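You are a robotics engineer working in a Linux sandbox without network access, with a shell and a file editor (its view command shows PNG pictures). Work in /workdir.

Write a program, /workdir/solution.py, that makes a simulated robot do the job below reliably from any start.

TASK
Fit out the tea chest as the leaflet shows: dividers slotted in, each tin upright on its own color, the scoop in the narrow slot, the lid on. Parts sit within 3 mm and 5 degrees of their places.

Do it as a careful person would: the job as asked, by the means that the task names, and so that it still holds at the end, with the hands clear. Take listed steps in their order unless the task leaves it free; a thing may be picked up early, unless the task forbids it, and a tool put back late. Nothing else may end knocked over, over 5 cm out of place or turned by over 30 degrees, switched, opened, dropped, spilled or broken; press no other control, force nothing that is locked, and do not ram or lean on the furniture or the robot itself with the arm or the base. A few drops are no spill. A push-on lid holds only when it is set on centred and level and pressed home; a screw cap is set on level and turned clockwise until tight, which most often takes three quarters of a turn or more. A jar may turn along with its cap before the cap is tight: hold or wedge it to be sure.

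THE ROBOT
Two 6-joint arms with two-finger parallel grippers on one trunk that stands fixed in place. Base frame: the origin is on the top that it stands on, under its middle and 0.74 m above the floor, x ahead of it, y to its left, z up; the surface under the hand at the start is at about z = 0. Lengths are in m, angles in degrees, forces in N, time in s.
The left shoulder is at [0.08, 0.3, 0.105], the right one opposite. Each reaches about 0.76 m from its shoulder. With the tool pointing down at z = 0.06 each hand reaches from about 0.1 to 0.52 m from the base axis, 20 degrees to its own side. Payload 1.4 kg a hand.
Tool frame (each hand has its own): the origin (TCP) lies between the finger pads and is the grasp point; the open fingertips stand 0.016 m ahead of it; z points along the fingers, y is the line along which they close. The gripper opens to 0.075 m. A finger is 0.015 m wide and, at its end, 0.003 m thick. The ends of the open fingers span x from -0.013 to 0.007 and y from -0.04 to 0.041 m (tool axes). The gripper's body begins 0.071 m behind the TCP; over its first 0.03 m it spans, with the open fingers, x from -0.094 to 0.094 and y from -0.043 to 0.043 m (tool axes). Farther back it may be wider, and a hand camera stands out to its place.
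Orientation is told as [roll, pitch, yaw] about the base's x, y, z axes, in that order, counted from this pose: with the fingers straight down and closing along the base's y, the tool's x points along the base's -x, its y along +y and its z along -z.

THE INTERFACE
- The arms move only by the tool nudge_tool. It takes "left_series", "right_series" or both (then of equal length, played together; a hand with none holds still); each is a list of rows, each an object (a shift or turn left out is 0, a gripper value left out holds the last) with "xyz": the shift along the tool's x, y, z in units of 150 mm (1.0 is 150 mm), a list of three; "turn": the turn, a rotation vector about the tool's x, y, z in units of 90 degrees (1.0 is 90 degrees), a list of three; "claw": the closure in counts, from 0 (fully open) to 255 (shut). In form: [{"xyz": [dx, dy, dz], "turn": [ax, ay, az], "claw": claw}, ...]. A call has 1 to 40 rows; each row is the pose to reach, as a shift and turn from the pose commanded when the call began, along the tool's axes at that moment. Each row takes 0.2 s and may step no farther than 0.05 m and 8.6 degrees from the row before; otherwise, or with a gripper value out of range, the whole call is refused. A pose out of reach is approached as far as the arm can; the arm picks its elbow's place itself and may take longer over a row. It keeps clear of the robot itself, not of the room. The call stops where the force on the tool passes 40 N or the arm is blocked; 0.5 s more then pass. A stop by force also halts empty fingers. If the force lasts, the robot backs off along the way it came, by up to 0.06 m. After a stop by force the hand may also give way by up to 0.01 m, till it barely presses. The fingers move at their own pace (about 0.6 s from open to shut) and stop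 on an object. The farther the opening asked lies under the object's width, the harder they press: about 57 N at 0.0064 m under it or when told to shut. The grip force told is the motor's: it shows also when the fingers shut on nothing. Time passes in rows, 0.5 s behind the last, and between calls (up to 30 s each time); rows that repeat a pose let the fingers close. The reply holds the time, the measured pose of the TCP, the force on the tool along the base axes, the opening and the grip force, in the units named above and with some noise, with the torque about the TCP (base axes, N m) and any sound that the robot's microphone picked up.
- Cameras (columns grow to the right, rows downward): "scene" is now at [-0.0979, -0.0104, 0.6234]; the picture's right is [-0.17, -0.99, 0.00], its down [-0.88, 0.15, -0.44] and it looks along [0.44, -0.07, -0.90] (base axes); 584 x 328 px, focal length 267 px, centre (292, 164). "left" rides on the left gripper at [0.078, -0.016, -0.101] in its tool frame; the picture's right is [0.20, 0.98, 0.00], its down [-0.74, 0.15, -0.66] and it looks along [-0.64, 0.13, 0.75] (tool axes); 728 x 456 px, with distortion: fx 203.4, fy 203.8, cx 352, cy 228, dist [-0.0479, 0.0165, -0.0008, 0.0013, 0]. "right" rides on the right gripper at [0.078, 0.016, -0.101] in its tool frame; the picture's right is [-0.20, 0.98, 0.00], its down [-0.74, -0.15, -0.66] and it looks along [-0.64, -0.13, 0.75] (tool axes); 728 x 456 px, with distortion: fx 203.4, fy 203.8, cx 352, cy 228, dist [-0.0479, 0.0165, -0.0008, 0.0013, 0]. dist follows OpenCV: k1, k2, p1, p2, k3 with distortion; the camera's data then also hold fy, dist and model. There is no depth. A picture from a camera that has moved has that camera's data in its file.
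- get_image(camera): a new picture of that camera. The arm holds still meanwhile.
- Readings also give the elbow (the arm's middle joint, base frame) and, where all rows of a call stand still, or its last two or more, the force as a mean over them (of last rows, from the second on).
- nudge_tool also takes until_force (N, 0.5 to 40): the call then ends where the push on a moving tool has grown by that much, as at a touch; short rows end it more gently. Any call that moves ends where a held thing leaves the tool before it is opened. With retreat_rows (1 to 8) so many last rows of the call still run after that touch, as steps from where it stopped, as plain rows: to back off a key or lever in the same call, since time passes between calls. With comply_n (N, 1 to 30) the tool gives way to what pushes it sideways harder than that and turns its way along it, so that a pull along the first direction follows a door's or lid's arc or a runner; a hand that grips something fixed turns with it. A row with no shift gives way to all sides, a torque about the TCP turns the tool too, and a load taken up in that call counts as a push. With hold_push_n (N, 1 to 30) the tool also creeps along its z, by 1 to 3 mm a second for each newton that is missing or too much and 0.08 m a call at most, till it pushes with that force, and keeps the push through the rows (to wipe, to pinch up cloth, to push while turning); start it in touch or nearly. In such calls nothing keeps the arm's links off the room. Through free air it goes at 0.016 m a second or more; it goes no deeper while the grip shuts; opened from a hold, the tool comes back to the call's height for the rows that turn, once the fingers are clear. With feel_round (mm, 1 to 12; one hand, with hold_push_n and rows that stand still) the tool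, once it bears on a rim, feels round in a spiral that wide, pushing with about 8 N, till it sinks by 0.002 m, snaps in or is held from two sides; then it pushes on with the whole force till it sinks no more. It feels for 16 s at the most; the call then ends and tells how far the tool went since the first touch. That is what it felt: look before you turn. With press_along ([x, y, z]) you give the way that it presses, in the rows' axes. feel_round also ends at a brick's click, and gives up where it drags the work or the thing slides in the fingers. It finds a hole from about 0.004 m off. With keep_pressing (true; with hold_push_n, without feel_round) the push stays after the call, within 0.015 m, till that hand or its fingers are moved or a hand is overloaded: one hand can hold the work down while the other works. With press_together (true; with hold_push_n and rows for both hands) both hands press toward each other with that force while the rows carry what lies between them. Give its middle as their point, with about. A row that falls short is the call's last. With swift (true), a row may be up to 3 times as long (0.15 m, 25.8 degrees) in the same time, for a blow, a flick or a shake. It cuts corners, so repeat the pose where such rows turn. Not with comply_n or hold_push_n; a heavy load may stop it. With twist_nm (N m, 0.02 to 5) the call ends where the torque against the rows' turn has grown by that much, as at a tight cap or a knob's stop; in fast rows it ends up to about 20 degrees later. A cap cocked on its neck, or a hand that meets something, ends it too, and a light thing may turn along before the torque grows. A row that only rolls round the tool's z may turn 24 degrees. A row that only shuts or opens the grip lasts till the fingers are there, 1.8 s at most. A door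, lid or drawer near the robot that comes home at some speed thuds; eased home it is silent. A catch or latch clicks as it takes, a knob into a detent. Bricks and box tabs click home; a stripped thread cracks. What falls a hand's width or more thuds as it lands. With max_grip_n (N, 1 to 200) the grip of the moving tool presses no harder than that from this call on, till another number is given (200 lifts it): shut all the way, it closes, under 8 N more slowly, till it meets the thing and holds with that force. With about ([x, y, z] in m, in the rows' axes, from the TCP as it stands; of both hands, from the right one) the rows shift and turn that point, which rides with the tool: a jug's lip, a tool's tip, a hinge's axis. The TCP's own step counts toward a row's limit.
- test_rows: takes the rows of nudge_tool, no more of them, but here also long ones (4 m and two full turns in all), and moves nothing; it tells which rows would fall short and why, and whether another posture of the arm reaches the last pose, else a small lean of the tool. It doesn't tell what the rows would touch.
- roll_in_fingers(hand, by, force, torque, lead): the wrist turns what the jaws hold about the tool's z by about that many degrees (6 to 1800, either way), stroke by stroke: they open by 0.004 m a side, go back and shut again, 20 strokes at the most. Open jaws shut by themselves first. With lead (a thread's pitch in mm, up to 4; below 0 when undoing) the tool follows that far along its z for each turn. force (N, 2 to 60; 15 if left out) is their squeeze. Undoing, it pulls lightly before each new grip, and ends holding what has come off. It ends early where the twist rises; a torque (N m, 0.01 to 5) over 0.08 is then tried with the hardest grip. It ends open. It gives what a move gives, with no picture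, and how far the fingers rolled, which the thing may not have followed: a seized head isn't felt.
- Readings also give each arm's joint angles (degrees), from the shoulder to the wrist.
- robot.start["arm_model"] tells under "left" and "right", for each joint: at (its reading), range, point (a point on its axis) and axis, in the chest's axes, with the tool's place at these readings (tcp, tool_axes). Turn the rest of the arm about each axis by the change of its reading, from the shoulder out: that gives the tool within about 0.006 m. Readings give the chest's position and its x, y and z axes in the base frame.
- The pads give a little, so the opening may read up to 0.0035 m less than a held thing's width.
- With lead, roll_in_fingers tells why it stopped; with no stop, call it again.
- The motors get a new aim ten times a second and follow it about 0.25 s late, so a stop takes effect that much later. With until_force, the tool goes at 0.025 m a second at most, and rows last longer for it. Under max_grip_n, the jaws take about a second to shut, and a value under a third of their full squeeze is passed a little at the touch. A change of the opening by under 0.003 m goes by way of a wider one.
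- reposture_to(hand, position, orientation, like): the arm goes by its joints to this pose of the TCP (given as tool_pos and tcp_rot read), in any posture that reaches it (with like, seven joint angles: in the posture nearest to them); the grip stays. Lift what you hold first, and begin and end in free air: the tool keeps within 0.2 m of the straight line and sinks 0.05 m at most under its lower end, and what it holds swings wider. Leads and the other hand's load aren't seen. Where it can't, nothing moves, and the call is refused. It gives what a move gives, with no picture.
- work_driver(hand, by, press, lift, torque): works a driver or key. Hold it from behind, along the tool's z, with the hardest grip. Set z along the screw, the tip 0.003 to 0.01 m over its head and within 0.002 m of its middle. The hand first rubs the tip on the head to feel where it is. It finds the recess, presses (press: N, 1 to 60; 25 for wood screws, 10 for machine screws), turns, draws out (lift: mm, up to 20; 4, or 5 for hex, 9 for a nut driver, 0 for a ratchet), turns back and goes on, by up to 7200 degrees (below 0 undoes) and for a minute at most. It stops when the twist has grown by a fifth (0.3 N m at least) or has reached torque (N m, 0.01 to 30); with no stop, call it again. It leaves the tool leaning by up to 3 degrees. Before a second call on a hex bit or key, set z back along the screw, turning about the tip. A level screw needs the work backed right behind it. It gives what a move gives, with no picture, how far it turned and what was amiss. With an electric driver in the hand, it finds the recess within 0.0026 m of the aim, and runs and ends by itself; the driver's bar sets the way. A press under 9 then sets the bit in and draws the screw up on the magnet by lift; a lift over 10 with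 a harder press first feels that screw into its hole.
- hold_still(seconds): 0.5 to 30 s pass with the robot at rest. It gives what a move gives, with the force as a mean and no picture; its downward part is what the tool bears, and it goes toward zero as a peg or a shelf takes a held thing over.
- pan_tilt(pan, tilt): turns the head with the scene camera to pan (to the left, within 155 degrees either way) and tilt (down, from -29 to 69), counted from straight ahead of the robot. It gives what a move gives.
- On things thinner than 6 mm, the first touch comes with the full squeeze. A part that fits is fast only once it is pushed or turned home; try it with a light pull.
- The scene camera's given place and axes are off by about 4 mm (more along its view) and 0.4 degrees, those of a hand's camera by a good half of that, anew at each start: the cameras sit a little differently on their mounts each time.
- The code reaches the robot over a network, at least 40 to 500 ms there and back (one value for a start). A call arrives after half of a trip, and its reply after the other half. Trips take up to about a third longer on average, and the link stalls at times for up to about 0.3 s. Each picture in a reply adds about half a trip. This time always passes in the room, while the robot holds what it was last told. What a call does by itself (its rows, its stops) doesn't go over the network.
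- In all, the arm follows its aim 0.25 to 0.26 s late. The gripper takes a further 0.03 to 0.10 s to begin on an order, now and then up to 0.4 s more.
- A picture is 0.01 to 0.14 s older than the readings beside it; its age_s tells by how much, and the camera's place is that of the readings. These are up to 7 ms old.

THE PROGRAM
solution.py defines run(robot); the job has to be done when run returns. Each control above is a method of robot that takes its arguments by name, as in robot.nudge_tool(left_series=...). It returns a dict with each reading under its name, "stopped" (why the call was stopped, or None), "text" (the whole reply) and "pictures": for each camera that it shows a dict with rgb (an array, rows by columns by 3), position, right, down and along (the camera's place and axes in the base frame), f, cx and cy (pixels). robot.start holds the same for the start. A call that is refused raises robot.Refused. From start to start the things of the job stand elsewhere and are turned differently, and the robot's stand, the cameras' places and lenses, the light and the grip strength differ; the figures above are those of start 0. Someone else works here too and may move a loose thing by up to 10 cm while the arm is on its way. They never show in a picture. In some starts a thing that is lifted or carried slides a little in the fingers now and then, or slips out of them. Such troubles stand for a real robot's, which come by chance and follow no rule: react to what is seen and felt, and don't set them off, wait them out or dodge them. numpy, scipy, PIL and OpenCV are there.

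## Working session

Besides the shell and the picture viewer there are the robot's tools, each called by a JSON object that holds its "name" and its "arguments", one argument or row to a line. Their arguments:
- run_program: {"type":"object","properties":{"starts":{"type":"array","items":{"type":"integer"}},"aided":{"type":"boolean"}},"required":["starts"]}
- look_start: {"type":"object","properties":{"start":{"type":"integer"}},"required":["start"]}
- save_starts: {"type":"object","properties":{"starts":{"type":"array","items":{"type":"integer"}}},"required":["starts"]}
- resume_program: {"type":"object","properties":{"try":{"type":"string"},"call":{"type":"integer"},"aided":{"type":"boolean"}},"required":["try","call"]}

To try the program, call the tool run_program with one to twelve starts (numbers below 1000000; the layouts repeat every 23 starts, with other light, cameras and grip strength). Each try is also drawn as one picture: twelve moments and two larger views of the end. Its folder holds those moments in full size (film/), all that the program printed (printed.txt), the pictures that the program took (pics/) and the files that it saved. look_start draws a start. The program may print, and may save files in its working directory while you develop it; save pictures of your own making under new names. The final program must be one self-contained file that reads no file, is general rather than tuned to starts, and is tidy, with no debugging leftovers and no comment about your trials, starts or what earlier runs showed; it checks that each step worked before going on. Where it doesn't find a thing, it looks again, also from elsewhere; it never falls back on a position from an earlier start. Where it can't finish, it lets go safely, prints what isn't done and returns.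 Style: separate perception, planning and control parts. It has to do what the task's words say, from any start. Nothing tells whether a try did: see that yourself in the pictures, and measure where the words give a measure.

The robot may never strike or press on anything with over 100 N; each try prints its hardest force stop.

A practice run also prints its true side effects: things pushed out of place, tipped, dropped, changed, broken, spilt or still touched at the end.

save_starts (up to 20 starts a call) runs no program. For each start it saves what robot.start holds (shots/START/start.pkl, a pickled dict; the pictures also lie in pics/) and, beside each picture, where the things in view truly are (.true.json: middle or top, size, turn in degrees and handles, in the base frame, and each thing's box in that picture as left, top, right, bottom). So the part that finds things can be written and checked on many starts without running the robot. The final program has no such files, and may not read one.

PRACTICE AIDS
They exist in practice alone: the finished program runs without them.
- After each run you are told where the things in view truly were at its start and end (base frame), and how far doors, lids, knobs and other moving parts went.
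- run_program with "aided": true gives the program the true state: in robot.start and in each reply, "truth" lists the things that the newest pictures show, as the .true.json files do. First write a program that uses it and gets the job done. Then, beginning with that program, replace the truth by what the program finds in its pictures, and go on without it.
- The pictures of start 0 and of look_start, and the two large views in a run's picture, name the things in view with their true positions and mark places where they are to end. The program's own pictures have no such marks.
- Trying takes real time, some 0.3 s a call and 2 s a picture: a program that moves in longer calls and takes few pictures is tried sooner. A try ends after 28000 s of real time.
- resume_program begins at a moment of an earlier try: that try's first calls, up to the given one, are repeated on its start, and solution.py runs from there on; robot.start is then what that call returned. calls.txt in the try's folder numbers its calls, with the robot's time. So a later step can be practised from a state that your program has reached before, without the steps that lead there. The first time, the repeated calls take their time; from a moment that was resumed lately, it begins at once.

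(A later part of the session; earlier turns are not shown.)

```bash
cd /workdir; cat src/2b_eyes.py
```

```text
TABLE_AREA = ((0.0, 0.72), (-0.78, 0.75))

# Ways in which a part may have moved in the fingers: along the tool's x and z, and in pitch.
SWINGS = [(0, 0, pitch) for pitch in (0, 3, -3, 7, -7, 12, -12, 18, -18, 25, -25, 33, -33, 42, -42)]
SLIDES = [(0, 0, 0), (0, 0.005, 0), (0, 0, 7), (0, 0, -7), (0.005, 0, 0), (-0.005, 0, 0), (0, -0.004, 0),
          (0, 0.005, 7), (0, 0.005, -7), (0, 0.01, 0), (0, 0, 14), (0, 0, -14)]
# How far a thing may be from its supposed pose if it stands on the table.
STANDING = [0.004, 0.004, 0.0001, 0.05 * DEG, 0.05 * DEG, 2 * DEG]
ROUGHLY = [0.004, 0.004, 0.0005, 0.2 * DEG, 0.2 * DEG, 4 * DEG]
# Shifts that help a fit off edges which only look like the right ones.
STEPS = [(0, 0), (0.007, 0), (-0.007, 0), (0.014, 0), (-0.014, 0), (0, 0.007), (0, -0.007)]


def around(frame, reach):
    return [(middle - reach, middle + reach) for middle in frame[:2, 3]]


def merit(fit):
    return fit.points * fit.support ** 2


def stood_up(frame, height):
    """The upright pose on the table that keeps a thing's point at that height in place."""
    return upright(*carry(frame, height * Z)[:2], 0, yaw_of(frame))


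class Calibration:
    """A Kalman filter for the offsets of an arm's joint readings, and for the chest's x, y and yaw
    as that arm finds them.  It learns from things that stand level on the table, and from seeing
    the same chest out of different postures."""

    DRIFT = np.diag(np.r_[np.radians([0.01, 0.04, 0.04, 0.1, 0.1, 0.04]), 0.0002, 0.0002, 0.05 * DEG] ** 2)

    def __init__(self, linkage):
        self.linkage, self.state = linkage, np.zeros(9)
        self.doubt = np.diag(np.r_[np.radians([0.7, 1, 1, 2, 2, 3.5]), 1, 1, 1] ** 2)

    @property
    def offsets(self):
        return self.state[:6]

    @property
    def chest(self):
        return upright(*self.state[6:8], 0, self.state[8])

    def expect_chest(self, frame, reach):
        self.state[6:] = *frame[:2, 3], yaw_of(frame)
        self.doubt[6:], self.doubt[:, 6:] = 0, 0
        self.doubt[6:, 6:] = np.diag(np.square([reach, reach, reach / 0.4]))

    def learn(self, reading, in_tool, errors):
        """Takes in a thing's pose in the tool frame.  The errors are those of its height and lean,
        and for the chest also those of its place and yaw."""
        def misfit(state):
            seen = self.linkage.tool(reading + state[:6]) @ in_tool
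            yaw = yaw_of(upright(yaw=-state[8]) @ seen)
            return np.r_[seen[2, 3], seen[:2, 2], carry(seen, RIM * Z)[:2] - state[6:8], yaw][:len(noise)]

        noise = np.diag(np.repeat(errors, [1, 2, 2, 1][:len(errors)]) ** 2)
        self.doubt += self.DRIFT
        for _ in range(2):
            now = misfit(self.state)
            slopes = np.array([misfit(self.state + 1e-4 * unit) - now for unit in np.eye(9)]).T / 1e-4
            spread = slopes @ self.doubt @ slopes.T + noise
            if now[3:] @ np.linalg.solve(spread[3:, 3:], now[3:]) < 18:
                gain = self.doubt @ slopes.T @ np.linalg.inv(spread)
                self.state = self.state - gain @ now
                self.doubt -= gain @ slopes @ self.doubt
                break
            self.expect_chest(self.linkage.tool(reading + self.offsets) @ in_tool, 0.1)


class Eyes:
    """Takes pictures, finds the things in them and keeps the workplace up to date."""

    def __init__(self, robot, arms, workplace):
        self.robot, self.arms, self.workplace = robot, arms, workplace
        self.mounts = {side: self.find_mount(arm) for side, arm in arms.items()}
        self.overview = None

    def picture(self, camera):
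        return View(self.robot.get_image(camera=camera)["pictures"][camera])

    def find_mount(self, arm):
        """Measures where the camera sits on the hand, by the open fingers in its picture."""
        view = View(self.robot.start["pictures"][arm.name])
        view.relative = np.log(view.relative)      # the fingers are dark
        fit = fit_shape(view, finger_shape(arm.side), arm.tool, [0.002] * 3 + [0.25 * DEG] * 3,
                        (8, 5, 3, 2, 1.5), view.pose)
        return inverse(fit.pose if fit.support > 0.5 else arm.tool) @ view.pose

    def block_robot(self, view, skip=None):
        bodies = [np.vstack([circle(0.042, z, 12) for z in (0, 0.03)]),
                  np.vstack([circle(0.018, z, 12) for z in (0, 0.42)])]
        for arm in self.arms.values():
            if arm is not skip:
                bodies += arm.linkage.bodies(arm.joints, arm.width)
            if arm.part is not None:
                bodies += arm.part.bodies(arm.tool @ arm.held)
        view.blocked = view.covered(bodies, 1)

    def scene_view(self, pan):
        self.robot.pan_tilt(pan=pan, tilt=57)
        view = self.picture("scene")
        self.block_robot(view)
        return view

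    def hand_view(self, arm):
        view = self.picture(arm.name)
        view.pose = arm.tool @ self.mounts[arm.side]
        view.block_hand(arm.tool, arm.width)
        return view

    def is_held(self, thing):
        return any(thing is arm.part for arm in self.arms.values())

    # ---- finding things roughly

    def sightings(self, view, thing, area=TABLE_AREA, step=0.003, count=1, blocked=None):
        """The best scores of a thing's pattern, with their poses, where no other thing stands."""
        taken = [(other.pose, other.blocks) for other in self.workplace.others(thing)
                 if other not in thing.contents and not self.is_held(other)]
        return scan(view, thing.pattern, area, step, thing.yaws, count, blocked, taken)

    def best_sighting(self, view, thing):
        """Searches the whole table.  The edges of the thing's shape add to the score of its pattern.
        Places near its last one count for more, and those that were tried in vain for less."""
        def weighed(score, frame):
            if score > 0.4:
                score += 0.6 * fit_shape(view, thing.shape, frame, ROUGHLY, (3, 2, 1.5)).support
            if thing.measured is not None and gap_between(frame, thing.measured)[0] < 0.13:
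                score += 0.15
            return score - 0.2 * sum(gap_between(frame, place)[0] < 0.03 for place in thing.refuted), frame

        sightings = self.sightings(view, thing, count=4 + 4 * len(thing.refuted))
        return max((weighed(*sighting) for sighting in sightings), key=lambda sighting: sighting[0])

    def find_leaflets(self, view):
        avoid = []
        for _ in range(3):
            leaflet = Leaflet()
            score, leaflet.pose = scan(view, leaflet.pattern, ((0.3, 0.65), (-1.0, 1.1)), 0.005, leaflet.yaws,
                                       1, taken=avoid)[0]
            if score > 0.35:
                self.workplace.leaflets.append(leaflet)
                avoid.append((leaflet.pose, np.array([block(box(-0.4, 0.4, -0.42, 0.42, 0, 0.1))])))

    def keep_overview(self, view):
        """Keeps a scene picture, with the known things marked, to tell where the table is bare."""
        view.blocked = view.covered([thing.outline(thing.pose) for thing in self.workplace.others()], 4)
        self.overview = view

    def is_bare(self, points):
        view = self.overview
        spots = np.rint(view.pixels(points[view.shows(points)])).astype(int)
        return (view.likeness("table")[spots[:, 1], spots[:, 0]] < 0.4).sum() < 0.2 * len(points)

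    def check_neighbours(self, view, thing):
        """Looks whether the loose things near a thing still stand where they did."""
        for other in self.workplace.others(thing):
            near = np.linalg.norm(other.pose[:2, 3] - thing.pose[:2, 3]) < 0.25
            if near and not self.is_held(other) and self.workplace.holder(other) is other \
                    and not isinstance(other, Leaflet):
                score, frame = self.sightings(view, other, around(other.pose, 0.12))[0]
                if score > other.likely and gap_between(frame, other.pose)[0] > 0.007:
                    other.move_to(other.alike(frame))

    # ---- measuring them

    def hiding(self, view, thing):
        """The pixels in which a thing may be hidden by others."""
        eye, holder, bodies = view.pose[:3, 3], self.workplace.holder(thing), []
        for other in self.workplace.others(thing):
            nearer = np.linalg.norm(other.pose[:2, 3] - eye[:2]) < np.linalg.norm(thing.pose[:2, 3] - eye[:2])
            if other is holder or other in holder.contents:
                if isinstance(other, Tin) and (nearer or not isinstance(thing, Tin)):
                    bodies.append(carry(other.pose, np.vstack([circle(TIN_RADIUS, z, 16)
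                                                               for z in (0.035, TIN_HEIGHT)])))
            elif self.is_held(other) or nearer:
                bodies += other.bodies(other.pose)
        return view.covered(bodies, 3)

    def in_sight(self, arm, tool, thing):
        """How many of a thing's edge samples the camera would see past the hand and its load."""
        view = View(self.robot.start["pictures"][arm.name])
        view.pose = tool @ self.mounts[arm.side]
        view.block_hand(tool, arm.width)
        view.blocked = view.covered(arm.part.bodies(tool @ arm.held), 3)
        places = thing.shape.edges[:, :3]
        return view.shows(carry(thing.pose, places[places[:, 2] > LEDGE - 0.001])).sum()

    def measure(self, view, thing, reach):
        """The best fit of a thing's shape, within a reach of the place where it is thought to be."""
        blocked, shape = self.hiding(view, thing), thing.shape

        def best_fit(guesses):
            return max((fit_shape(view, shape, guess, [0.006] * 3 + [2 * DEG] * 3, blocked=blocked)
                        for guess in guesses), key=merit)

        if not reach:
            return best_fit([thing.pose])
        sightings = self.sightings(view, thing, around(thing.pose, reach), 0.002, 5, blocked)
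        fit = best_fit([thing.pose] + [frame for score, frame in sightings if score > 0.5 * thing.likely])
        fit = best_fit([fit.pose @ other @ upright(*step) for step in STEPS for other in (upright(), *thing.lookalikes)])
        return fit._replace(pose=thing.alike(fit.pose))

    def locate(self, arm, view, thing, reaches=(0, 0.04, 0.13)):
        """Measures a thing that stands on the table, and with it the arm's errors.  Gives the
        thing's pose as seen, which is exact with respect to the hand."""
        fit = Fit(thing.pose, 0, 0)
        for reach in reaches:
            fit = max(fit, self.measure(view, thing, reach), key=merit)
            distance, angle = gap_between(fit.pose, thing.pose)
            if fit.support > (0.6 if distance < 0.003 else 0.7):
                break
        enough = 0.38 if distance < 0.005 and angle < 10 * DEG else thing.enough
        if fit.support < enough or fit.points < 20 or lean_of(fit.pose) > 9 * DEG:
            raise Lost(thing)
        in_tool = inverse(arm.tool) @ fit.pose
        arm.calibration.learn(arm.reading, in_tool, thing.errors)
        view.pose = arm.tool @ self.mounts[arm.side]
        if arm.part is not None:
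            arm.part.pose = arm.tool @ arm.held
        seen = arm.tool @ in_tool
        thing.move_to(stood_up(seen, thing.top))
        thing.measured, thing.refuted = thing.pose, []
        if isinstance(thing, (Tin, Scoop, Divider)):      # too small to tell their own distance well
            thing.pose = seen = fit_shape(view, thing.shape, thing.pose, STANDING,
                                          blocked=self.hiding(view, thing)).pose
            e = inverse(seen) @ arm.tool @ in_tool  #DBG
            print("      free vs standing", (e[:3, 3] * 1000).round(1), np.degrees(turn_of(e)).round(1))  #DBG
        return seen

    def locate_within(self, view, part, holder, seen):
        """Measures a part that stands in the chest or the rest, which was seen at a pose."""
        guess = seen @ inverse(holder.pose) @ part.pose
        fit = fit_shape(view, part.shape, guess, part.leeway, (4, 2.5, 1.5, 1.5), blocked=self.hiding(view, part),
                        walls=(seen, holder.shape.solids))
        view.items.append((part.shape, inverse(view.pose) @ fit.pose))  #DBG
        e = inverse(seen @ holder.contents[part]) @ fit.pose  #DBG
        print(f"    [{view.name}] {part.name} within sup {fit.support:.2f} n {fit.points}", (e[:3, 3] * 1000).round(2), np.degrees(turn_of(e)).round(1))  #DBG
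        return fit

    def locate_part(self, arm, view, part):
        """Measures a part wherever it stands.  Gives its pose and that of its holder, as seen."""
        holder = self.workplace.holder(part)
        if holder is part:
            return (self.locate(arm, view, part),) * 2
        if isinstance(part, Lid):
            frame = arm.calibration.chest
            fit = max((self.measure(view, part, reach) for reach in (0, 0.01)), key=merit)
        else:
            frame = self.locate(arm, view, holder)
            fit = self.locate_within(view, part, holder, frame)
        if fit.support < 0.35:
            raise Lost(part)
        part.pose, part.refuted = holder.pose @ inverse(frame) @ fit.pose, []
        return fit.pose, frame

    def locate_held(self, arm, view):
        """Looks whether the part has swung between the pads or slid along them, and if so
        measures it anew.  It takes clearer signs to believe in a slide."""
        part, chest = arm.part, self.workplace.chest
        before, pads = arm.tool @ arm.held, arm.tool @ pose(position=0.006 * Z)
        walls = None if chest.pose is None else (chest.pose, chest.walls)

        def best_fit(give, starts):
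            return max((fit_shape(view, part.shape, before, give, (4, 2.5, 1.5, 1.5), pads,
                                  np.array([x, 0, z, 0, pitch * DEG, 0]), walls=walls)
                        for x, z, pitch in starts), key=merit)

        fit = fit_shape(view, part.shape, before, 0.05 * part.give, (1.5,), pads, walls=walls)
        tries = 1 if fit.support > 0.7 else 12 if fit.support > 0.35 else None
        options = [(best_fit(part.give * [0.08, 1, 0.08, 1, 1, 1], SWINGS[:tries]), 1),
                   (best_fit(part.give, SLIDES[:tries]), 1.6)]
        print(f"    [{view.name}] held {fit.support:.2f} n {fit.points}", *[f"| {o.support:.2f} n {o.points} {((inverse(pads) @ o.pose @ inverse(before) @ pads)[:3, 3] * 1000).round(1)} {np.degrees(turn_of(inverse(pads) @ o.pose @ inverse(before) @ pads)).round(1)}" for o, _ in options])  #DBG
        for option, doubt in options:
            if option.points > fit.points + 9 * doubt and option.support > fit.support + 0.1 * doubt \
                    and view.apart(part.shape, fit.pose, option.pose) > part.jitter * doubt:
                fit, arm.held = option, inverse(arm.tool) @ option.pose
                print("     MOVED", doubt)  #DBG
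        part.pose = arm.tool @ arm.held
        return fit.support > 0.25
```

```bash
cd /workdir; cat src/3_planning.py
```

```text
# ======================================================================================
# Planning
# ======================================================================================

CLEAR_HEIGHT = 0.077      # over all loose things, wherever they stand
RELEASE = 0.004       # the fingers open by this much to let go in the chest
AWKWARD = 2.0      # the cost of a move from which a better one is sought

Leg = namedtuple("Leg", "side start end")
Grasp = namedtuple("Grasp", "cost tool")


class Linkage:
    """Kinematics of the left (side 1) or right (side -1) arm.  Its joints are the swing, the
    shoulder, the elbow, and the wrist's pitch, yaw and roll; arrays hold one posture a row."""

    UPPER, FORE, CRANK, LINK = 0.264, 0.25224, 13.76 * DEG, 0.074
    TIP = np.array([0.044, 0, 0.1664])
    LOW, HIGH = np.radians([[-135, -80, 28, -88, -88, -118], [135, 110, 165, 88, 88, 118]])

    def __init__(self, side):
        self.side = side
        self.base = np.array([0.06, 0.3 * side, 0.105])
        self.parked = self.aloft(128 * DEG * side)

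    @staticmethod
    def aloft(swing):
        """A posture in which the arm can swing over everything on the table."""
        return np.r_[swing, np.radians([24, 54, 72, 0, 0])]

    def skeleton(self, joints):
        """The places of shoulder, elbow, wrist and the hand's root."""
        swing, shoulder, elbow, pitch = joints.T[:4, :, None]
        out = np.cos(swing) * X + np.sin(swing) * Y
        places = [self.base + 0.02 * out]
        for length, angle in ((self.UPPER, shoulder), (self.FORE, shoulder + elbow - self.CRANK),
                              (self.LINK, shoulder + elbow + pitch)):
            places.append(places[-1] + length * (np.sin(angle) * out + np.cos(angle) * Z))
        return places

    def tools(self, joints):
        wrist = np.column_stack([joints[:, 1:4].sum(1), joints[:, 4:]])
        rotation = (Rotation.from_euler("z", joints[:, :1]) * Rotation.from_euler("YXZ", wrist)).as_matrix()
        tools = np.tile(np.eye(4), (len(joints), 1, 1))
        tools[:, :3, :3] = rotation
        tools[:, :3, 3] = self.skeleton(joints)[3] + rotation @ self.TIP
        return tools

    def postures(self, tools):
        root = tools[:, :3, 3] - tools[:, :3, :3] @ self.TIP - self.base
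        swing = np.arctan2(root[:, 1], root[:, 0])
        wrist = turn(-swing[:, None] * Z) @ tools[:, :3, :3]
        slope = np.arctan2(wrist[:, 0, 2], wrist[:, 2, 2]) % (2 * np.pi)
        out = np.hypot(root[:, 0], root[:, 1]) - 0.02 - self.LINK * np.sin(slope)
        up = root[:, 2] - self.LINK * np.cos(slope)
        bend = np.arccos(np.clip((out ** 2 + up ** 2 - self.UPPER ** 2 - self.FORE ** 2)
                                 / (2 * self.UPPER * self.FORE), -1, 1))
        shoulder = np.arctan2(out, up) - np.arctan2(self.FORE * np.sin(bend),
                                                    self.UPPER + self.FORE * np.cos(bend))
        elbow = bend + self.CRANK
        return np.column_stack([swing, shoulder, elbow, slope - shoulder - elbow,
                                -np.arcsin(np.clip(wrist[:, 1, 2], -1, 1)),
                                np.arctan2(wrist[:, 1, 0], wrist[:, 1, 1])])

    def tool(self, joints):
        return self.tools(joints[None])[0]

    def posture(self, tool):
        return self.postures(tool[None])[0]

    def bodies(self, joints, opening):
        """The corner points of convex bodies that enclose the arm."""
        places = [self.base - 0.06 * Z] + [place[0] for place in self.skeleton(joints[None])]
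        ball = np.vstack([circle(0.044, 0, 8), circle(0.03, 0.034, 6), circle(0.03, -0.034, 6)])
        hand = finger_pieces(opening) + [corners(solid) for solid in (HAND_BODY, HAND_MOTOR, HAND_CAMERA)]
        return ([np.vstack([a + ball, b + ball]) for a, b in zip(places, places[1:])]
                + [carry(self.tool(joints), points) for points in hand])

    def leeway(self, joints):
        """How far the joints stay from the ends of their ranges."""
        return np.minimum(joints - self.LOW, self.HIGH - joints).min(-1)

    def raised(self, joints, height):
        """The posture with the tool that much higher, pitched outward if it has to be."""
        tools = np.tile(shifted(self.tool(joints), height * Z), (20, 1, 1))
        axis = np.sin(joints[0]) * X - np.cos(joints[0]) * Y
        tools[:, :3, :3] = turn(np.arange(20)[:, None] * 3 * DEG * axis) @ tools[:, :3, :3]
        options = self.postures(tools)
        fine = self.leeway(options) > min(5 * DEG, self.leeway(joints) - DEG)
        return options[fine.argmax()] if fine.any() else joints - [0, height / 0.5, 0, 0, 0, 0]


def distance_to(obstacles, points):
    """How far points are from the nearest block (up to 0.1).  An obstacle is a pose with blocks."""
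    flat = points.reshape(-1, 3)
    result = np.full(len(flat), 0.1)
    for frame, blocks in obstacles:
        local = carry(inverse(frame), flat)
        near = np.flatnonzero(((local > (blocks[:, :3] - blocks[:, 3:6]).min(0) - 0.07)
                               & (local < (blocks[:, :3] + blocks[:, 3:6]).max(0) + 0.07)).all(1))
        excess = np.abs(local[near, None] - blocks[:, :3]) - blocks[:, 3:6]
        flank = excess[..., :2] + blocks[:, 6:]
        flank = np.linalg.norm(np.maximum(flank, 0), axis=-1) + np.minimum(flank.max(-1), 0) - blocks[:, 6]
        gap = np.hypot(np.maximum(flank, 0), np.maximum(excess[..., 2], 0))
        gap += np.minimum(np.maximum(flank, excess[..., 2]), 0)
        result[near] = np.minimum(result[near], gap.min(1))
    return result.reshape(points.shape[:-1])


def spread_over(tools, points):
    """Points of the tool frame at each of several tool poses."""
    return points @ tools[:, :3, :3].transpose(0, 2, 1) + tools[:, None, :3, 3]


def arm_balls(linkage, joints):
    """Points along the upper arm, and along the forearm and wrist."""
    shoulder, elbow, wrist, root = (place[:, None] for place in linkage.skeleton(joints))
    shares = np.linspace(0, 1, 9)[:, None]
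    return shoulder + shares * (elbow - shoulder), np.hstack([elbow + shares * (wrist - elbow), root])


def clearances(linkage, joints, opening, obstacles, load=None):
    """For each posture, the free room round the fingers and round the rest of the arm.  A load
    (points in the tool frame) counts with the fingers."""
    tools = linkage.tools(joints)
    obstacles = obstacles + TRUNK
    fingers = finger_points(opening)
    fingers = spread_over(tools, fingers if load is None else np.vstack([fingers, load]))
    body = spread_over(tools, HAND_POINTS)
    upper, fore = arm_balls(linkage, joints)
    to_upper = np.linalg.norm(body[:, :, None] - upper[:, None], axis=-1).min((1, 2)) - ARM_RADIUS
    return distance_to(obstacles, fingers).min(1), np.min(
        [distance_to(obstacles, body).min(1), body[..., 2].min(1) - 0.02, to_upper,
         distance_to(obstacles, fore).min(1) - ARM_RADIUS], 0)


def grasp_options(linkage, frame, turns, grips, opening, rise, obstacles):
    """For each grip, the cheapest way to hold a part at a pose and to come and go from above.
    The part looks the same after each of the turns.  A way that can't be taken costs infinity."""
    tools = np.array([frame @ upright(yaw=yaw) for yaw in turns])[:, None] @ grips
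    low = tools.reshape(-1, 4, 4)
    high = low.copy()
    high[:, 2, 3] += rise
    joints = linkage.postures(np.vstack([low, high])).reshape(2, -1, 6)
    leeway = linkage.leeway(joints).min(0)
    cost = np.full(len(low), np.inf)
    fine = np.flatnonzero(leeway > 2.5 * DEG)
    if len(fine):
        fingers, body = (room.reshape(2, -1).min(0) for room in
                         clearances(linkage, joints[:, fine].reshape(-1, 6), opening, obstacles))
        cost[fine] = np.where((fingers < 0.0005) | (body < 0.003), np.inf,
                              4 * ramp(leeway[fine], 11 * DEG, 2.5 * DEG) ** 2
                              + 4 * ramp(fingers, 0.01, 0) ** 2 + 5 * ramp(body, 0.03, 0) ** 2
                              + 0.1 * joints[0, fine, 5] ** 2 + 0.5 * joints[0, fine, 4] ** 2
                              + ramp(joints[0, fine, 2], 60 * DEG, 30 * DEG))
    cost = cost.reshape(len(turns), len(grips))
    return [Grasp(cost[best, i], tools[best, i]) for i, best in enumerate(cost.argmin(0))]


class Planner:
    """Chooses arms, grips and paths among the things of a workplace."""

    def __init__(self, workplace, is_bare):
        self.workplace, self.is_bare = workplace, is_bare
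        self.linkages = {side: Linkage(side) for side in (1, -1)}

    def is_hemmed_in(self, part):
        return part in self.workplace.chest.contents and isinstance(part, (Tin, Scoop))

    def opening(self, part):
        """How wide the fingers come to a part where it now stands."""
        return part.width + RELEASE if self.is_hemmed_in(part) else part.opening

    def table_options(self, side, part, frame, grips, turns=None):
        """The ways to take a part from, or set it down at, a place."""
        return grasp_options(self.linkages[side], frame, turns or part.turns, grips,
                             part.width if self.is_hemmed_in(part) else part.opening,
                             part.rise, self.workplace.obstacles(part))

    def seat_options(self, side, part, grips):
        """The ways to set a part into its place in the chest.  A hand that leans far has a poor view."""
        options = grasp_options(self.linkages[side], self.workplace.chest.pose @ part.seat, part.turns, grips,
                                part.width, part.depth + 0.012, self.workplace.obstacles(part))
        return [Grasp(cost + 6 * ramp(-np.arcsin(tool[2, 0]), 16 * DEG, 36 * DEG), tool) for cost, tool in options]

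    def free_spots(self, part):
        """Places between the arms where a part can be set down, the roomiest first."""
        obstacles, spots = self.workplace.obstacles(part) + TRUNK, []
        for x, y, _ in grid(np.arange(0.12, 0.47, 0.04), np.arange(-0.42, 0.2, 0.04), [0]):
            for yaw in [0] if isinstance(part, Tin) else np.radians(range(0, 360 // len(part.turns), 30)):
                outline = part.outline(upright(x, y, 0, yaw))
                room = distance_to(obstacles, outline).min()
                if room > 0.02 and self.is_bare(outline * [1, 1, 0]):
                    spots.append((min(room, 0.05) - 0.03 * np.hypot(x - 0.28, y), upright(x, y, 0, yaw)))
        spots = [spot for _, spot in sorted(spots, key=lambda entry: -entry[0])]
        return spots[::max(1, len(spots) // 60)]

    @staticmethod
    def best_leg(costs, starts, ends):
        """The least cost of a move between two sets of options, with its arm and both tool poses."""
        cost, side, i = min((starts[side][i].cost + ends[side][i].cost + costs[i], side, i)
                            for side in starts for i in range(len(costs)))
        return cost, side, starts[side][i].tool, ends[side][i].tool

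    def next_leg(self, part, holder=None, held=None):
        """The next move of a part, which the arm on one side may already hold: to the chest (its
        end is then None), or first to a tool pose over the table, to be taken anew from there."""
        if holder is None:
            grips, costs = part.grips, part.grip_costs
            starts = {side: self.table_options(side, part, part.pose, grips) for side in self.linkages}
        else:
            grips, costs, starts = inverse(held)[None], [0], {holder: [Grasp(0, None)]}
        least, side, start, _ = self.best_leg(costs, starts, {side: self.seat_options(side, part, grips)
                                                              for side in starts})
        leg = Leg(side, start, None)
        ends = {side: self.seat_options(side, part, part.grips) for side in self.linkages}
        floor = min(option.cost for options in ends.values() for option in options) + part.relay_cost
        if least > floor + (AWKWARD if holder is None else 2 * AWKWARD):
            for spot in self.free_spots(part):
                first, side, start, end = self.best_leg(costs, starts, {
                    side: self.table_options(side, part, spot, grips) for side in starts})
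                if first + floor < least:
                    here = {side: self.table_options(side, part, spot, part.grips) for side in self.linkages}
                    cost = first + self.best_leg(part.grip_costs, here, ends)[0] + part.relay_cost
                    if cost < least:
                        least, leg = cost, Leg(side, start, end)
                    if least < floor + AWKWARD:
                        break
        print("  plan", part.name, leg.side, "relay" if leg.end is not None else "", round(least, 2))  #DBG
        if not np.isfinite(least):
            raise Setback(f"no arm can bring the {part.name} to its place")
        return leg

    def resting_place(self, side, part, held):
        """A tool pose at which a held part can be left on the table."""
        best = min((self.table_options(side, part, spot, inverse(held)[None])[0] for spot in self.free_spots(part)),
                   key=lambda option: option.cost, default=Grasp(np.inf, None))
        if not np.isfinite(best.cost):
            raise Setback(f"there is no room to set the {part.name} down")
        return best.tool

    def is_clear(self, side, joints, opening, load=None, skip=None):
        linkage = self.linkages[side]
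        room = clearances(linkage, joints[None], opening, self.workplace.obstacles(skip), load)
        return linkage.leeway(joints) > 2 * DEG and np.min(room) > 0.012

    def path(self, side, start, goal, opening, load=None, skip=None):
        """Postures that lead from start to goal, no higher than it takes to stay clear."""
        linkage, obstacles = self.linkages[side], self.workplace.obstacles(skip)
        if linkage.leeway(goal) < -2 * DEG:
            raise Setback("a place is out of the arm's reach")
        low = np.vstack([finger_points(opening)[:16], HAND_POINTS, np.zeros((0, 3)) if load is None else load])
        best = -np.inf, None
        for height, arch in ((0, 0), (0.025, 0), (0.05, 0), (0.05, 8), (0.08, 0), (0.08, 10),
                             (0.12, 10), (0.12, 22), (0.16, 30)):
            a, b = (linkage.raised(end, height) if height else end for end in (start, goal))
            lift = np.array([0, -arch * DEG, 0, 0, 0, 0])
            joints = paced(linkage, [start, a, 0.75 * a + 0.25 * b + lift, 0.25 * a + 0.75 * b + lift, b, goal],
                           0.012)
            tools = linkage.tools(joints)
            room = np.minimum(*clearances(linkage, joints, opening, obstacles, load))
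            heights = spread_over(tools, low)[..., 2].min(1)
            wanted_room, wanted_height = 0.022, CLEAR_HEIGHT
            for end in (0, -1):
                way = tools[:, :3, 3] - tools[end, :3, 3]
                wanted_room = np.minimum(wanted_room, room[end] - 0.002 + 0.3 * np.linalg.norm(way, axis=1))
                wanted_height = np.minimum(wanted_height, heights[end] - 0.008 + 2 * np.hypot(*way.T[:2]))
            merit = min((room - wanted_room).min(), 0.2 * (heights - wanted_height).min())
            best = max(best, (merit - (linkage.leeway(joints).min() < 0), joints), key=lambda option: option[0])
            if best[0] >= 0:
                break
        print("  path merit", round(best[0], 4), height, arch) if best[0] < 0 else None  #DBG
        return best[1]


def paced(linkage, postures, stride):
    """Postures along a chain of postures, a stride apart or less, that start and end gently."""
    postures = np.asarray(postures)
    marks = np.linspace(0, len(postures) - 1, max(80, 4 * len(postures)))
    dense = np.column_stack([np.interp(marks, np.arange(len(postures)), joint) for joint in postures.T])
    travel = np.linalg.norm(np.diff(linkage.tools(dense)[:, :3, 3], axis=0), axis=1) / stride
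    change = np.diff(dense, axis=0)
    turning = np.abs(np.column_stack([change[:, 0], change[:, 1:4].sum(1), change[:, 4:]])).sum(1) / (8 * DEG)
    effort = np.r_[0, np.cumsum(np.max([travel, turning, np.abs(change).max(1) / (8 * DEG)], 0) + 1e-9)]
    steps = np.r_[0, 0.5, np.ones(max(0, int(np.ceil(effort[-1] - 1)))), 0.5]
    shares = np.cumsum(steps) / steps.sum()
    return np.column_stack([np.interp(shares * effort[-1], effort, joint) for joint in dense.T])
```

```bash
cd /workdir; cat src/4_control.py
```

```text
# ======================================================================================
# Control
# ======================================================================================


class Setback(Exception):
    """A step didn't go as it should."""


class Lost(Setback):
    """A thing isn't where it was thought to be."""

    def __init__(self, thing):
        super().__init__(f"the {thing.name} isn't where it was")
        self.thing = thing


class BadGrip(Setback):
    """The part in the hand had better be taken anew."""


class Arm:
    """Moves one arm.  Its aim runs ahead of its readings by a lag, which friction causes."""

    FRICTION = np.radians([0.1, 0.25, 0.2, 0.33, 0.42, 0.46])
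    SLACK = np.radians([0.9, 1.2, 1.0, 1.6, 1.6, 2.2])
    STIFFNESS = np.array([80, 80, 80, 12, 10, 10])
    OPEN = 0.075

    def __init__(self, robot, side):
        self.robot, self.side, self.name = robot, side, "left" if side > 0 else "right"
        self.linkage = Linkage(side)
        self.calibration = Calibration(self.linkage)
        self.lag, self.heading = np.zeros(6), np.ones(6)
        self.part = self.held = None      # what it holds, and that part's pose in the tool frame
        self.note(robot.start)
        self.aim, self.aim_known = self.reading, False

    @property
    def joints(self):
        return self.reading + self.calibration.offsets

    @property
    def intended(self):
        """The pose that the present aim stands for."""
        return self.linkage.tool(self.aim + self.calibration.offsets - self.lag)

    @property
    def tool(self):
        return self.linkage.tool(self.joints)

    @property
    def load(self):
        """Points on what it holds, in the tool frame."""
        return None if self.part is None else self.part.outline(self.held)

    @property
    def is_empty(self):
        return self.part is None or self.width < self.part.width - 0.004

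    def note(self, reply):
        rotation = Rotation.from_euler("xyz", reply[self.name + "_tcp_rot"], degrees=True).as_matrix()
        self.reading = self.linkage.posture(pose(rotation @ TOOL_DOWN, reply[self.name + "_tool_pos"]))
        self.width = reply[self.name + "_width"]

    def regain_aim(self):
        """Gives the arm an aim in absolute terms, from which its later steps count."""
        joints = self.linkage.raised(self.reading, 0.01)
        tool = self.linkage.tool(joints)
        angles = Rotation.from_matrix(tool[:3, :3] @ TOOL_DOWN).as_euler("xyz", degrees=True)
        try:
            self.note(self.robot.reposture_to(hand=self.name, position=tool[:3, 3].tolist(),
                                              orientation=angles.tolist()))
            self.aim = joints
        except self.robot.Refused:
            self.aim = self.reading
        self.aim_known = True

    def send(self, aims, opening=None, **options):
        """Runs through aims for the joints, one a row."""
        for first in range(0, len(aims), 40):
            chunk = np.clip(aims[first:first + 40], self.linkage.LOW + DEG, self.linkage.HIGH - DEG)
            steps = inverse(self.linkage.tool(self.aim)) @ self.linkage.tools(chunk)
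            rows = [{"xyz": (step[:3, 3] / 0.15).tolist(), "turn": (turn_of(step) / (90 * DEG)).tolist()}
                    for step in steps]
            if opening is not None:
                rows[0]["claw"] = int(np.clip(round(255 * (1 - opening / self.OPEN)), 0, 255))
            try:
                reply = self.robot.nudge_tool(**{self.name + "_series": rows}, **options)
            except self.robot.Refused as refusal:
                raise Setback(f"a move of the {self.name} arm was refused: {refusal}") from refusal
            self.note(reply)
            self.aim = chunk[-1]
            if reply["stopped"] or "out of reach" in reply["text"]:
                self.aim, self.aim_known = self.reading, "is now the measured" in reply["text"]
                self.lag = np.zeros(6)
                if "until_force" not in options or not reply["stopped"]:
                    raise Setback(f"the {self.name} arm was stopped: {reply['stopped'] or 'out of reach'}")
                print("   touch:", reply["stopped"])  #DBG
                break
        if self.part is not None and self.is_empty:
            raise Setback(f"the {self.part.name} slipped out")

    def aim_for(self, joints):
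        return joints - self.calibration.offsets + self.lag

    def set_fingers(self, opening):
        self.send([self.aim] * 2, opening)

    def head(self, heading):
        """Shifts the lag of the joints that turn back, to help them over their friction."""
        self.lag = self.lag + (heading - self.heading) * self.FRICTION
        self.heading = heading

    def follow(self, path, opening=None):
        """Goes along postures in free air, and closes in on the last."""
        self.lag = self.heading * self.FRICTION
        self.close_in(self.linkage.tool(path[-1]), path[1:-1], opening, 0.75)

    def close_in(self, goal, lead=(), opening=None, learning=0.4):
        """Comes down to a pose with each joint from the same side as before, so that friction
        and play leave the same error each time, and that error is allowed for."""
        joints = self.linkage.posture(goal)
        rise = self.linkage.raised(joints, 0.008) - joints
        self.head(np.where([0, 1, 1, 1, 0, 0] * rise > 0, -1, 1))
        aim, back = self.aim_for(joints), -self.heading * np.maximum(np.abs(rise), self.SLACK)
        rows = paced(self.linkage, [self.aim, *[self.aim_for(row) + back for row in lead], aim + back],
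                     0.03 if self.part else 0.042)[1:]
        self.send([*rows, *[aim + share * back for share in (1, 0.5, 0.2, 0, 0, 0)]], opening)
        self.lag = self.lag + learning * (self.aim - self.reading - self.lag)

    def glide(self, *goals, stride=0.008, **options):
        """Goes straight from pose to pose."""
        aims = []
        for start, goal in zip((self.intended, *goals), goals):
            line = np.array([blend(start, goal, share) for share in np.linspace(0, 1, 9)])
            joints = paced(self.linkage, self.linkage.postures(line), stride)
            for before, after in zip(joints, joints[1:]):
                self.head(np.where(np.abs(after - before) > 0.04 * DEG, np.sign(after - before), self.heading))
                aims.append(self.aim_for(after))
        self.send(aims + aims[-1:], **options)

    def weave(self, goals, pushes, point):
        """Runs through poses that go to and fro, which frees the joints of their lag.  At each, a
        point of the tool also pushes with a force on whatever holds it back."""
        self.lag, self.heading = np.zeros(6), np.zeros(6)
        aims = []
        for joints, push in zip(self.linkage.postures(np.array(goals)), pushes):
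            places = spread_over(self.linkage.tools(joints + 1e-4 * np.eye(7, 6)), point[None])[:, 0]
            aims.append(self.aim_for(joints) + (places[:6] - places[6]) @ push / 1e-4 / self.STIFFNESS)
        self.send(aims)

    def rise(self, height):
        """Goes straight up, as far as the wrist lets it."""
        self.glide(self.linkage.tool(self.linkage.raised(self.joints, height)))


class Fitting:
    """Steers the part in a hand into its seat, by that hand's camera.  Heights count from the seat."""

    def __init__(self, arm, eyes, chest, seat):
        self.arm, self.eyes, self.chest, self.seat, self.part = arm, eyes, chest, seat, arm.part
        self.seen = chest.pose
        outline = self.part.outline(upright())
        self.foot = outline[outline[:, 2] < 0.001]

    def look(self):
        view = self.eyes.hand_view(self.arm)
        if not self.eyes.locate_held(self.arm, view):
            raise BadGrip(f"the {self.part.name} can't be seen in the fingers")
        self.seen = self.eyes.locate(self.arm, view, self.chest)

    def glance(self):
        """Looks while the part is in the chest.  What is hidden then is taken to be as it was."""
        view = self.eyes.hand_view(self.arm)
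        self.eyes.locate_held(self.arm, view)
        try:
            self.seen = self.eyes.locate(self.arm, view, self.chest, (0, 0.01))
        except Lost:
            self.seen = self.chest.pose
            print("   blind")  #DBG

    def report(self, tag, height):  #DBG
        e = inverse(self.seen @ shifted(self.seat, height * Z)) @ self.arm.tool @ self.arm.held  #DBG
        print("  ", tag, (e[:3, 3] * 1000).round(2), np.degrees(turn_of(e)).round(2), "top", round((self.errors()[:, 2].max() - height) * 1000, 1), "chest", (self.chest.pose[:2, 3] * 1000).round(1), round(yaw_of(self.chest.pose) / DEG, 1))  #DBG

    def goal(self, height):
        return self.seen @ shifted(self.seat, height * Z) @ inverse(self.arm.held)

    def offset(self):
        """The part's pose, counted from its seat."""
        return inverse(self.seen @ self.seat) @ self.arm.tool @ self.arm.held

    def errors(self):
        """How far the points of the part's foot are from their places, along the part's axes."""
        return carry(self.offset(), self.foot) - self.foot

    def has_sunk(self, height):
        self.glance()
        self.report("sink %.0f" % (height * 1000), height)  #DBG
        return self.errors()[:, 2].max() < height + 0.004

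    def line_up(self, goal):
        """Comes to a pose over the mouth; goal gives that pose by what was seen last."""
        for _ in range(5):
            self.arm.close_in(goal())
            self.look()
            self.report("line", self.part.depth + 0.006)  #DBG
            if stray(carry(self.arm.held, self.foot), self.arm.tool, goal()) < self.part.play:
                break

    def enter(self):
        self.line_up(lambda: self.goal(self.part.depth + 0.006))
        return self.sink(self.part.depth - 0.008, 0.002)

    def sink(self, height, stride=0.004):
        self.arm.glide(self.goal(height), stride=stride, until_force=20)
        return self.has_sunk(height)

    def centre(self, height):
        """Shifts the part to the middle of its seat, just above the floor."""
        for _ in range(5):
            if np.linalg.norm(self.offset()[:2, 3]) < 0.0012:
                break
            error = (self.offset()[:3, 3] - height * Z) * [0.8, 0.8, 0.5]
            self.arm.glide(shifted(self.arm.intended, -(self.seen @ self.seat)[:3, :3] @ error), stride=0.002)
            self.glance()
            self.report("centre", height)  #DBG

    def go_down(self):
        if self.sink(0.003):
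            self.centre(0.003)
            return True
        return False

    def set_home(self):
        self.arm.glide(shifted(self.arm.intended, -(self.offset()[2, 3] + 0.001) * Z), stride=0.002)
        self.glance()  #DBG
        self.report("home", 0)  #DBG

    def lift_out(self):
        """Levels the part where it is, so that it can't jam, and draws it out."""
        self.arm.glide(self.goal(self.errors()[:, 2].max()), self.goal(self.part.depth + 0.016), stride=0.004)
        self.look()

    def insert(self):
        self.arm.close_in(self.goal(self.part.depth + 0.022))
        self.look()
        for _ in range(5):
            if self.enter() and self.go_down():
                return self.set_home()
            self.lift_out()
        raise BadGrip(f"the {self.part.name} doesn't go in")


class DividerFitting(Fitting):
    """The joints stick and slip by more than the play of a groove, so the grooves have to guide.
    The end under the camera dips into the chest and feels along the wall for its groove.  While it
    stays pressed in there, the other end comes down and wags till it drops into its own."""

    DIP, BACK, PUSH = 0.0065, 0.007, 1.35

    def slanted(self, near, far, along=0.0, across=0.0, wag=0.0):
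        """The tool's pose with the divider's ends at two heights over the rim."""
        half = self.part.half_length
        slant = pose(turn(np.arcsin((far - near) / (2 * half)) * Y), [half + along, across, self.part.depth + near])
        return (self.seen @ self.seat @ upright(yaw=wag / half) @ slant @ upright(-half)
                @ inverse(self.arm.held))

    def feel(self, stages, cycles, rows):
        """Weaves through stages: a share of the time, the first three arguments of slanted, the
        amplitudes of the other two, and the push toward the near end."""
        shares = np.linspace(0, 1, rows + 1)[1:]
        steps = np.column_stack([np.interp(shares, np.array(stages)[:, 0], column)
                                 for column in np.array(stages).T[1:]])
        steps[:, 3:5] *= np.sin(2 * np.pi * cycles * shares)[:, None]
        self.arm.weave([self.slanted(*step[:5]) for step in steps], steps[:, 5:] * (self.seen @ self.seat)[:3, 0],
                       carry(self.arm.held, self.part.half_length * X))

    def enter(self):
        dip, back, push = self.DIP, self.BACK, self.PUSH
        self.line_up(lambda: self.slanted(0.006, 0.024, -back))
        self.feel([(0.0, 0.006, 0.024, -back, 0, 0, 0), (0.15, -dip, 0.012, -back, 0, 0, 0),
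                   (0.35, -dip, 0.012, 0, 0.002, 0, 0.3 * push), (0.8, -dip, 0.012, 0, 0.009, 0, push),
                   (0.95, -dip, 0.012, 0, 0, 0, push)], 4, 40)
        self.glance()
        near = carry(self.offset(), self.part.half_length * X) - self.part.half_length * X
        print("   near end", (near * 1000).round(1), np.degrees(turn_of(self.offset())).round(1))  #DBG
        if near[0] < -0.0028 or near[2] > self.part.depth - 0.003:
            return False
        self.feel([(0.0, -dip, 0.012, 0, 0, 0, push), (0.15, -dip, 0.002, 0, 0, 0.001, push),
                   (0.75, -dip, -0.004, 0, 0, 0.0026, push), (0.95, -0.008, -0.008, 0, 0, 0, 0)], 4, 40)
        return self.has_sunk(self.part.depth - 0.008)

    def go_down(self):
        return self.sink(0.012) and self.sink(0.002)


class LidFitting(Fitting):
    """The lid hides the chest from the hand's camera, so it is set on by touch: one corner dips
    outside the chest's lip and is drawn against it, and then the lid is laid flat."""

    CORNER = np.array([1, 1, 0]) / np.sqrt(2)

    def look(self):
        self.eyes.locate_held(self.arm, self.eyes.hand_view(self.arm))
        self.seen = self.arm.calibration.chest

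    def dipped(self, height, outward, tilt):
        dip = pose(turn(tilt * DEG * np.cross(Z, self.CORNER)), self.seat[:3, 3] + height * Z + outward * self.CORNER)
        return self.seen @ dip @ pose(self.seat[:3, :3]) @ inverse(self.arm.held)

    def insert(self):
        self.arm.close_in(self.goal(self.part.depth + 0.012))
        for _ in range(3):
            self.look()
            for _ in range(2):
                self.arm.close_in(self.dipped(0.02, 0.005, 3.3))
            self.report("hover", 0.02)  #DBG
            for stage in ((0.0095, 0.005, 3.3), (0.0095, -0.005, 3.3), (0.002, -0.005, 0), (-0.003, -0.002, 0)):
                self.arm.glide(self.dipped(*stage), stride=0.002)
                self.report("stage", 0)  #DBG
            self.look()
            self.report("down", 0)  #DBG
            if self.errors()[:, 2].max() < 0.0035:
                return
            self.arm.glide(shifted(self.arm.tool, 0.02 * Z))
        raise BadGrip("the lid doesn't go on")
```

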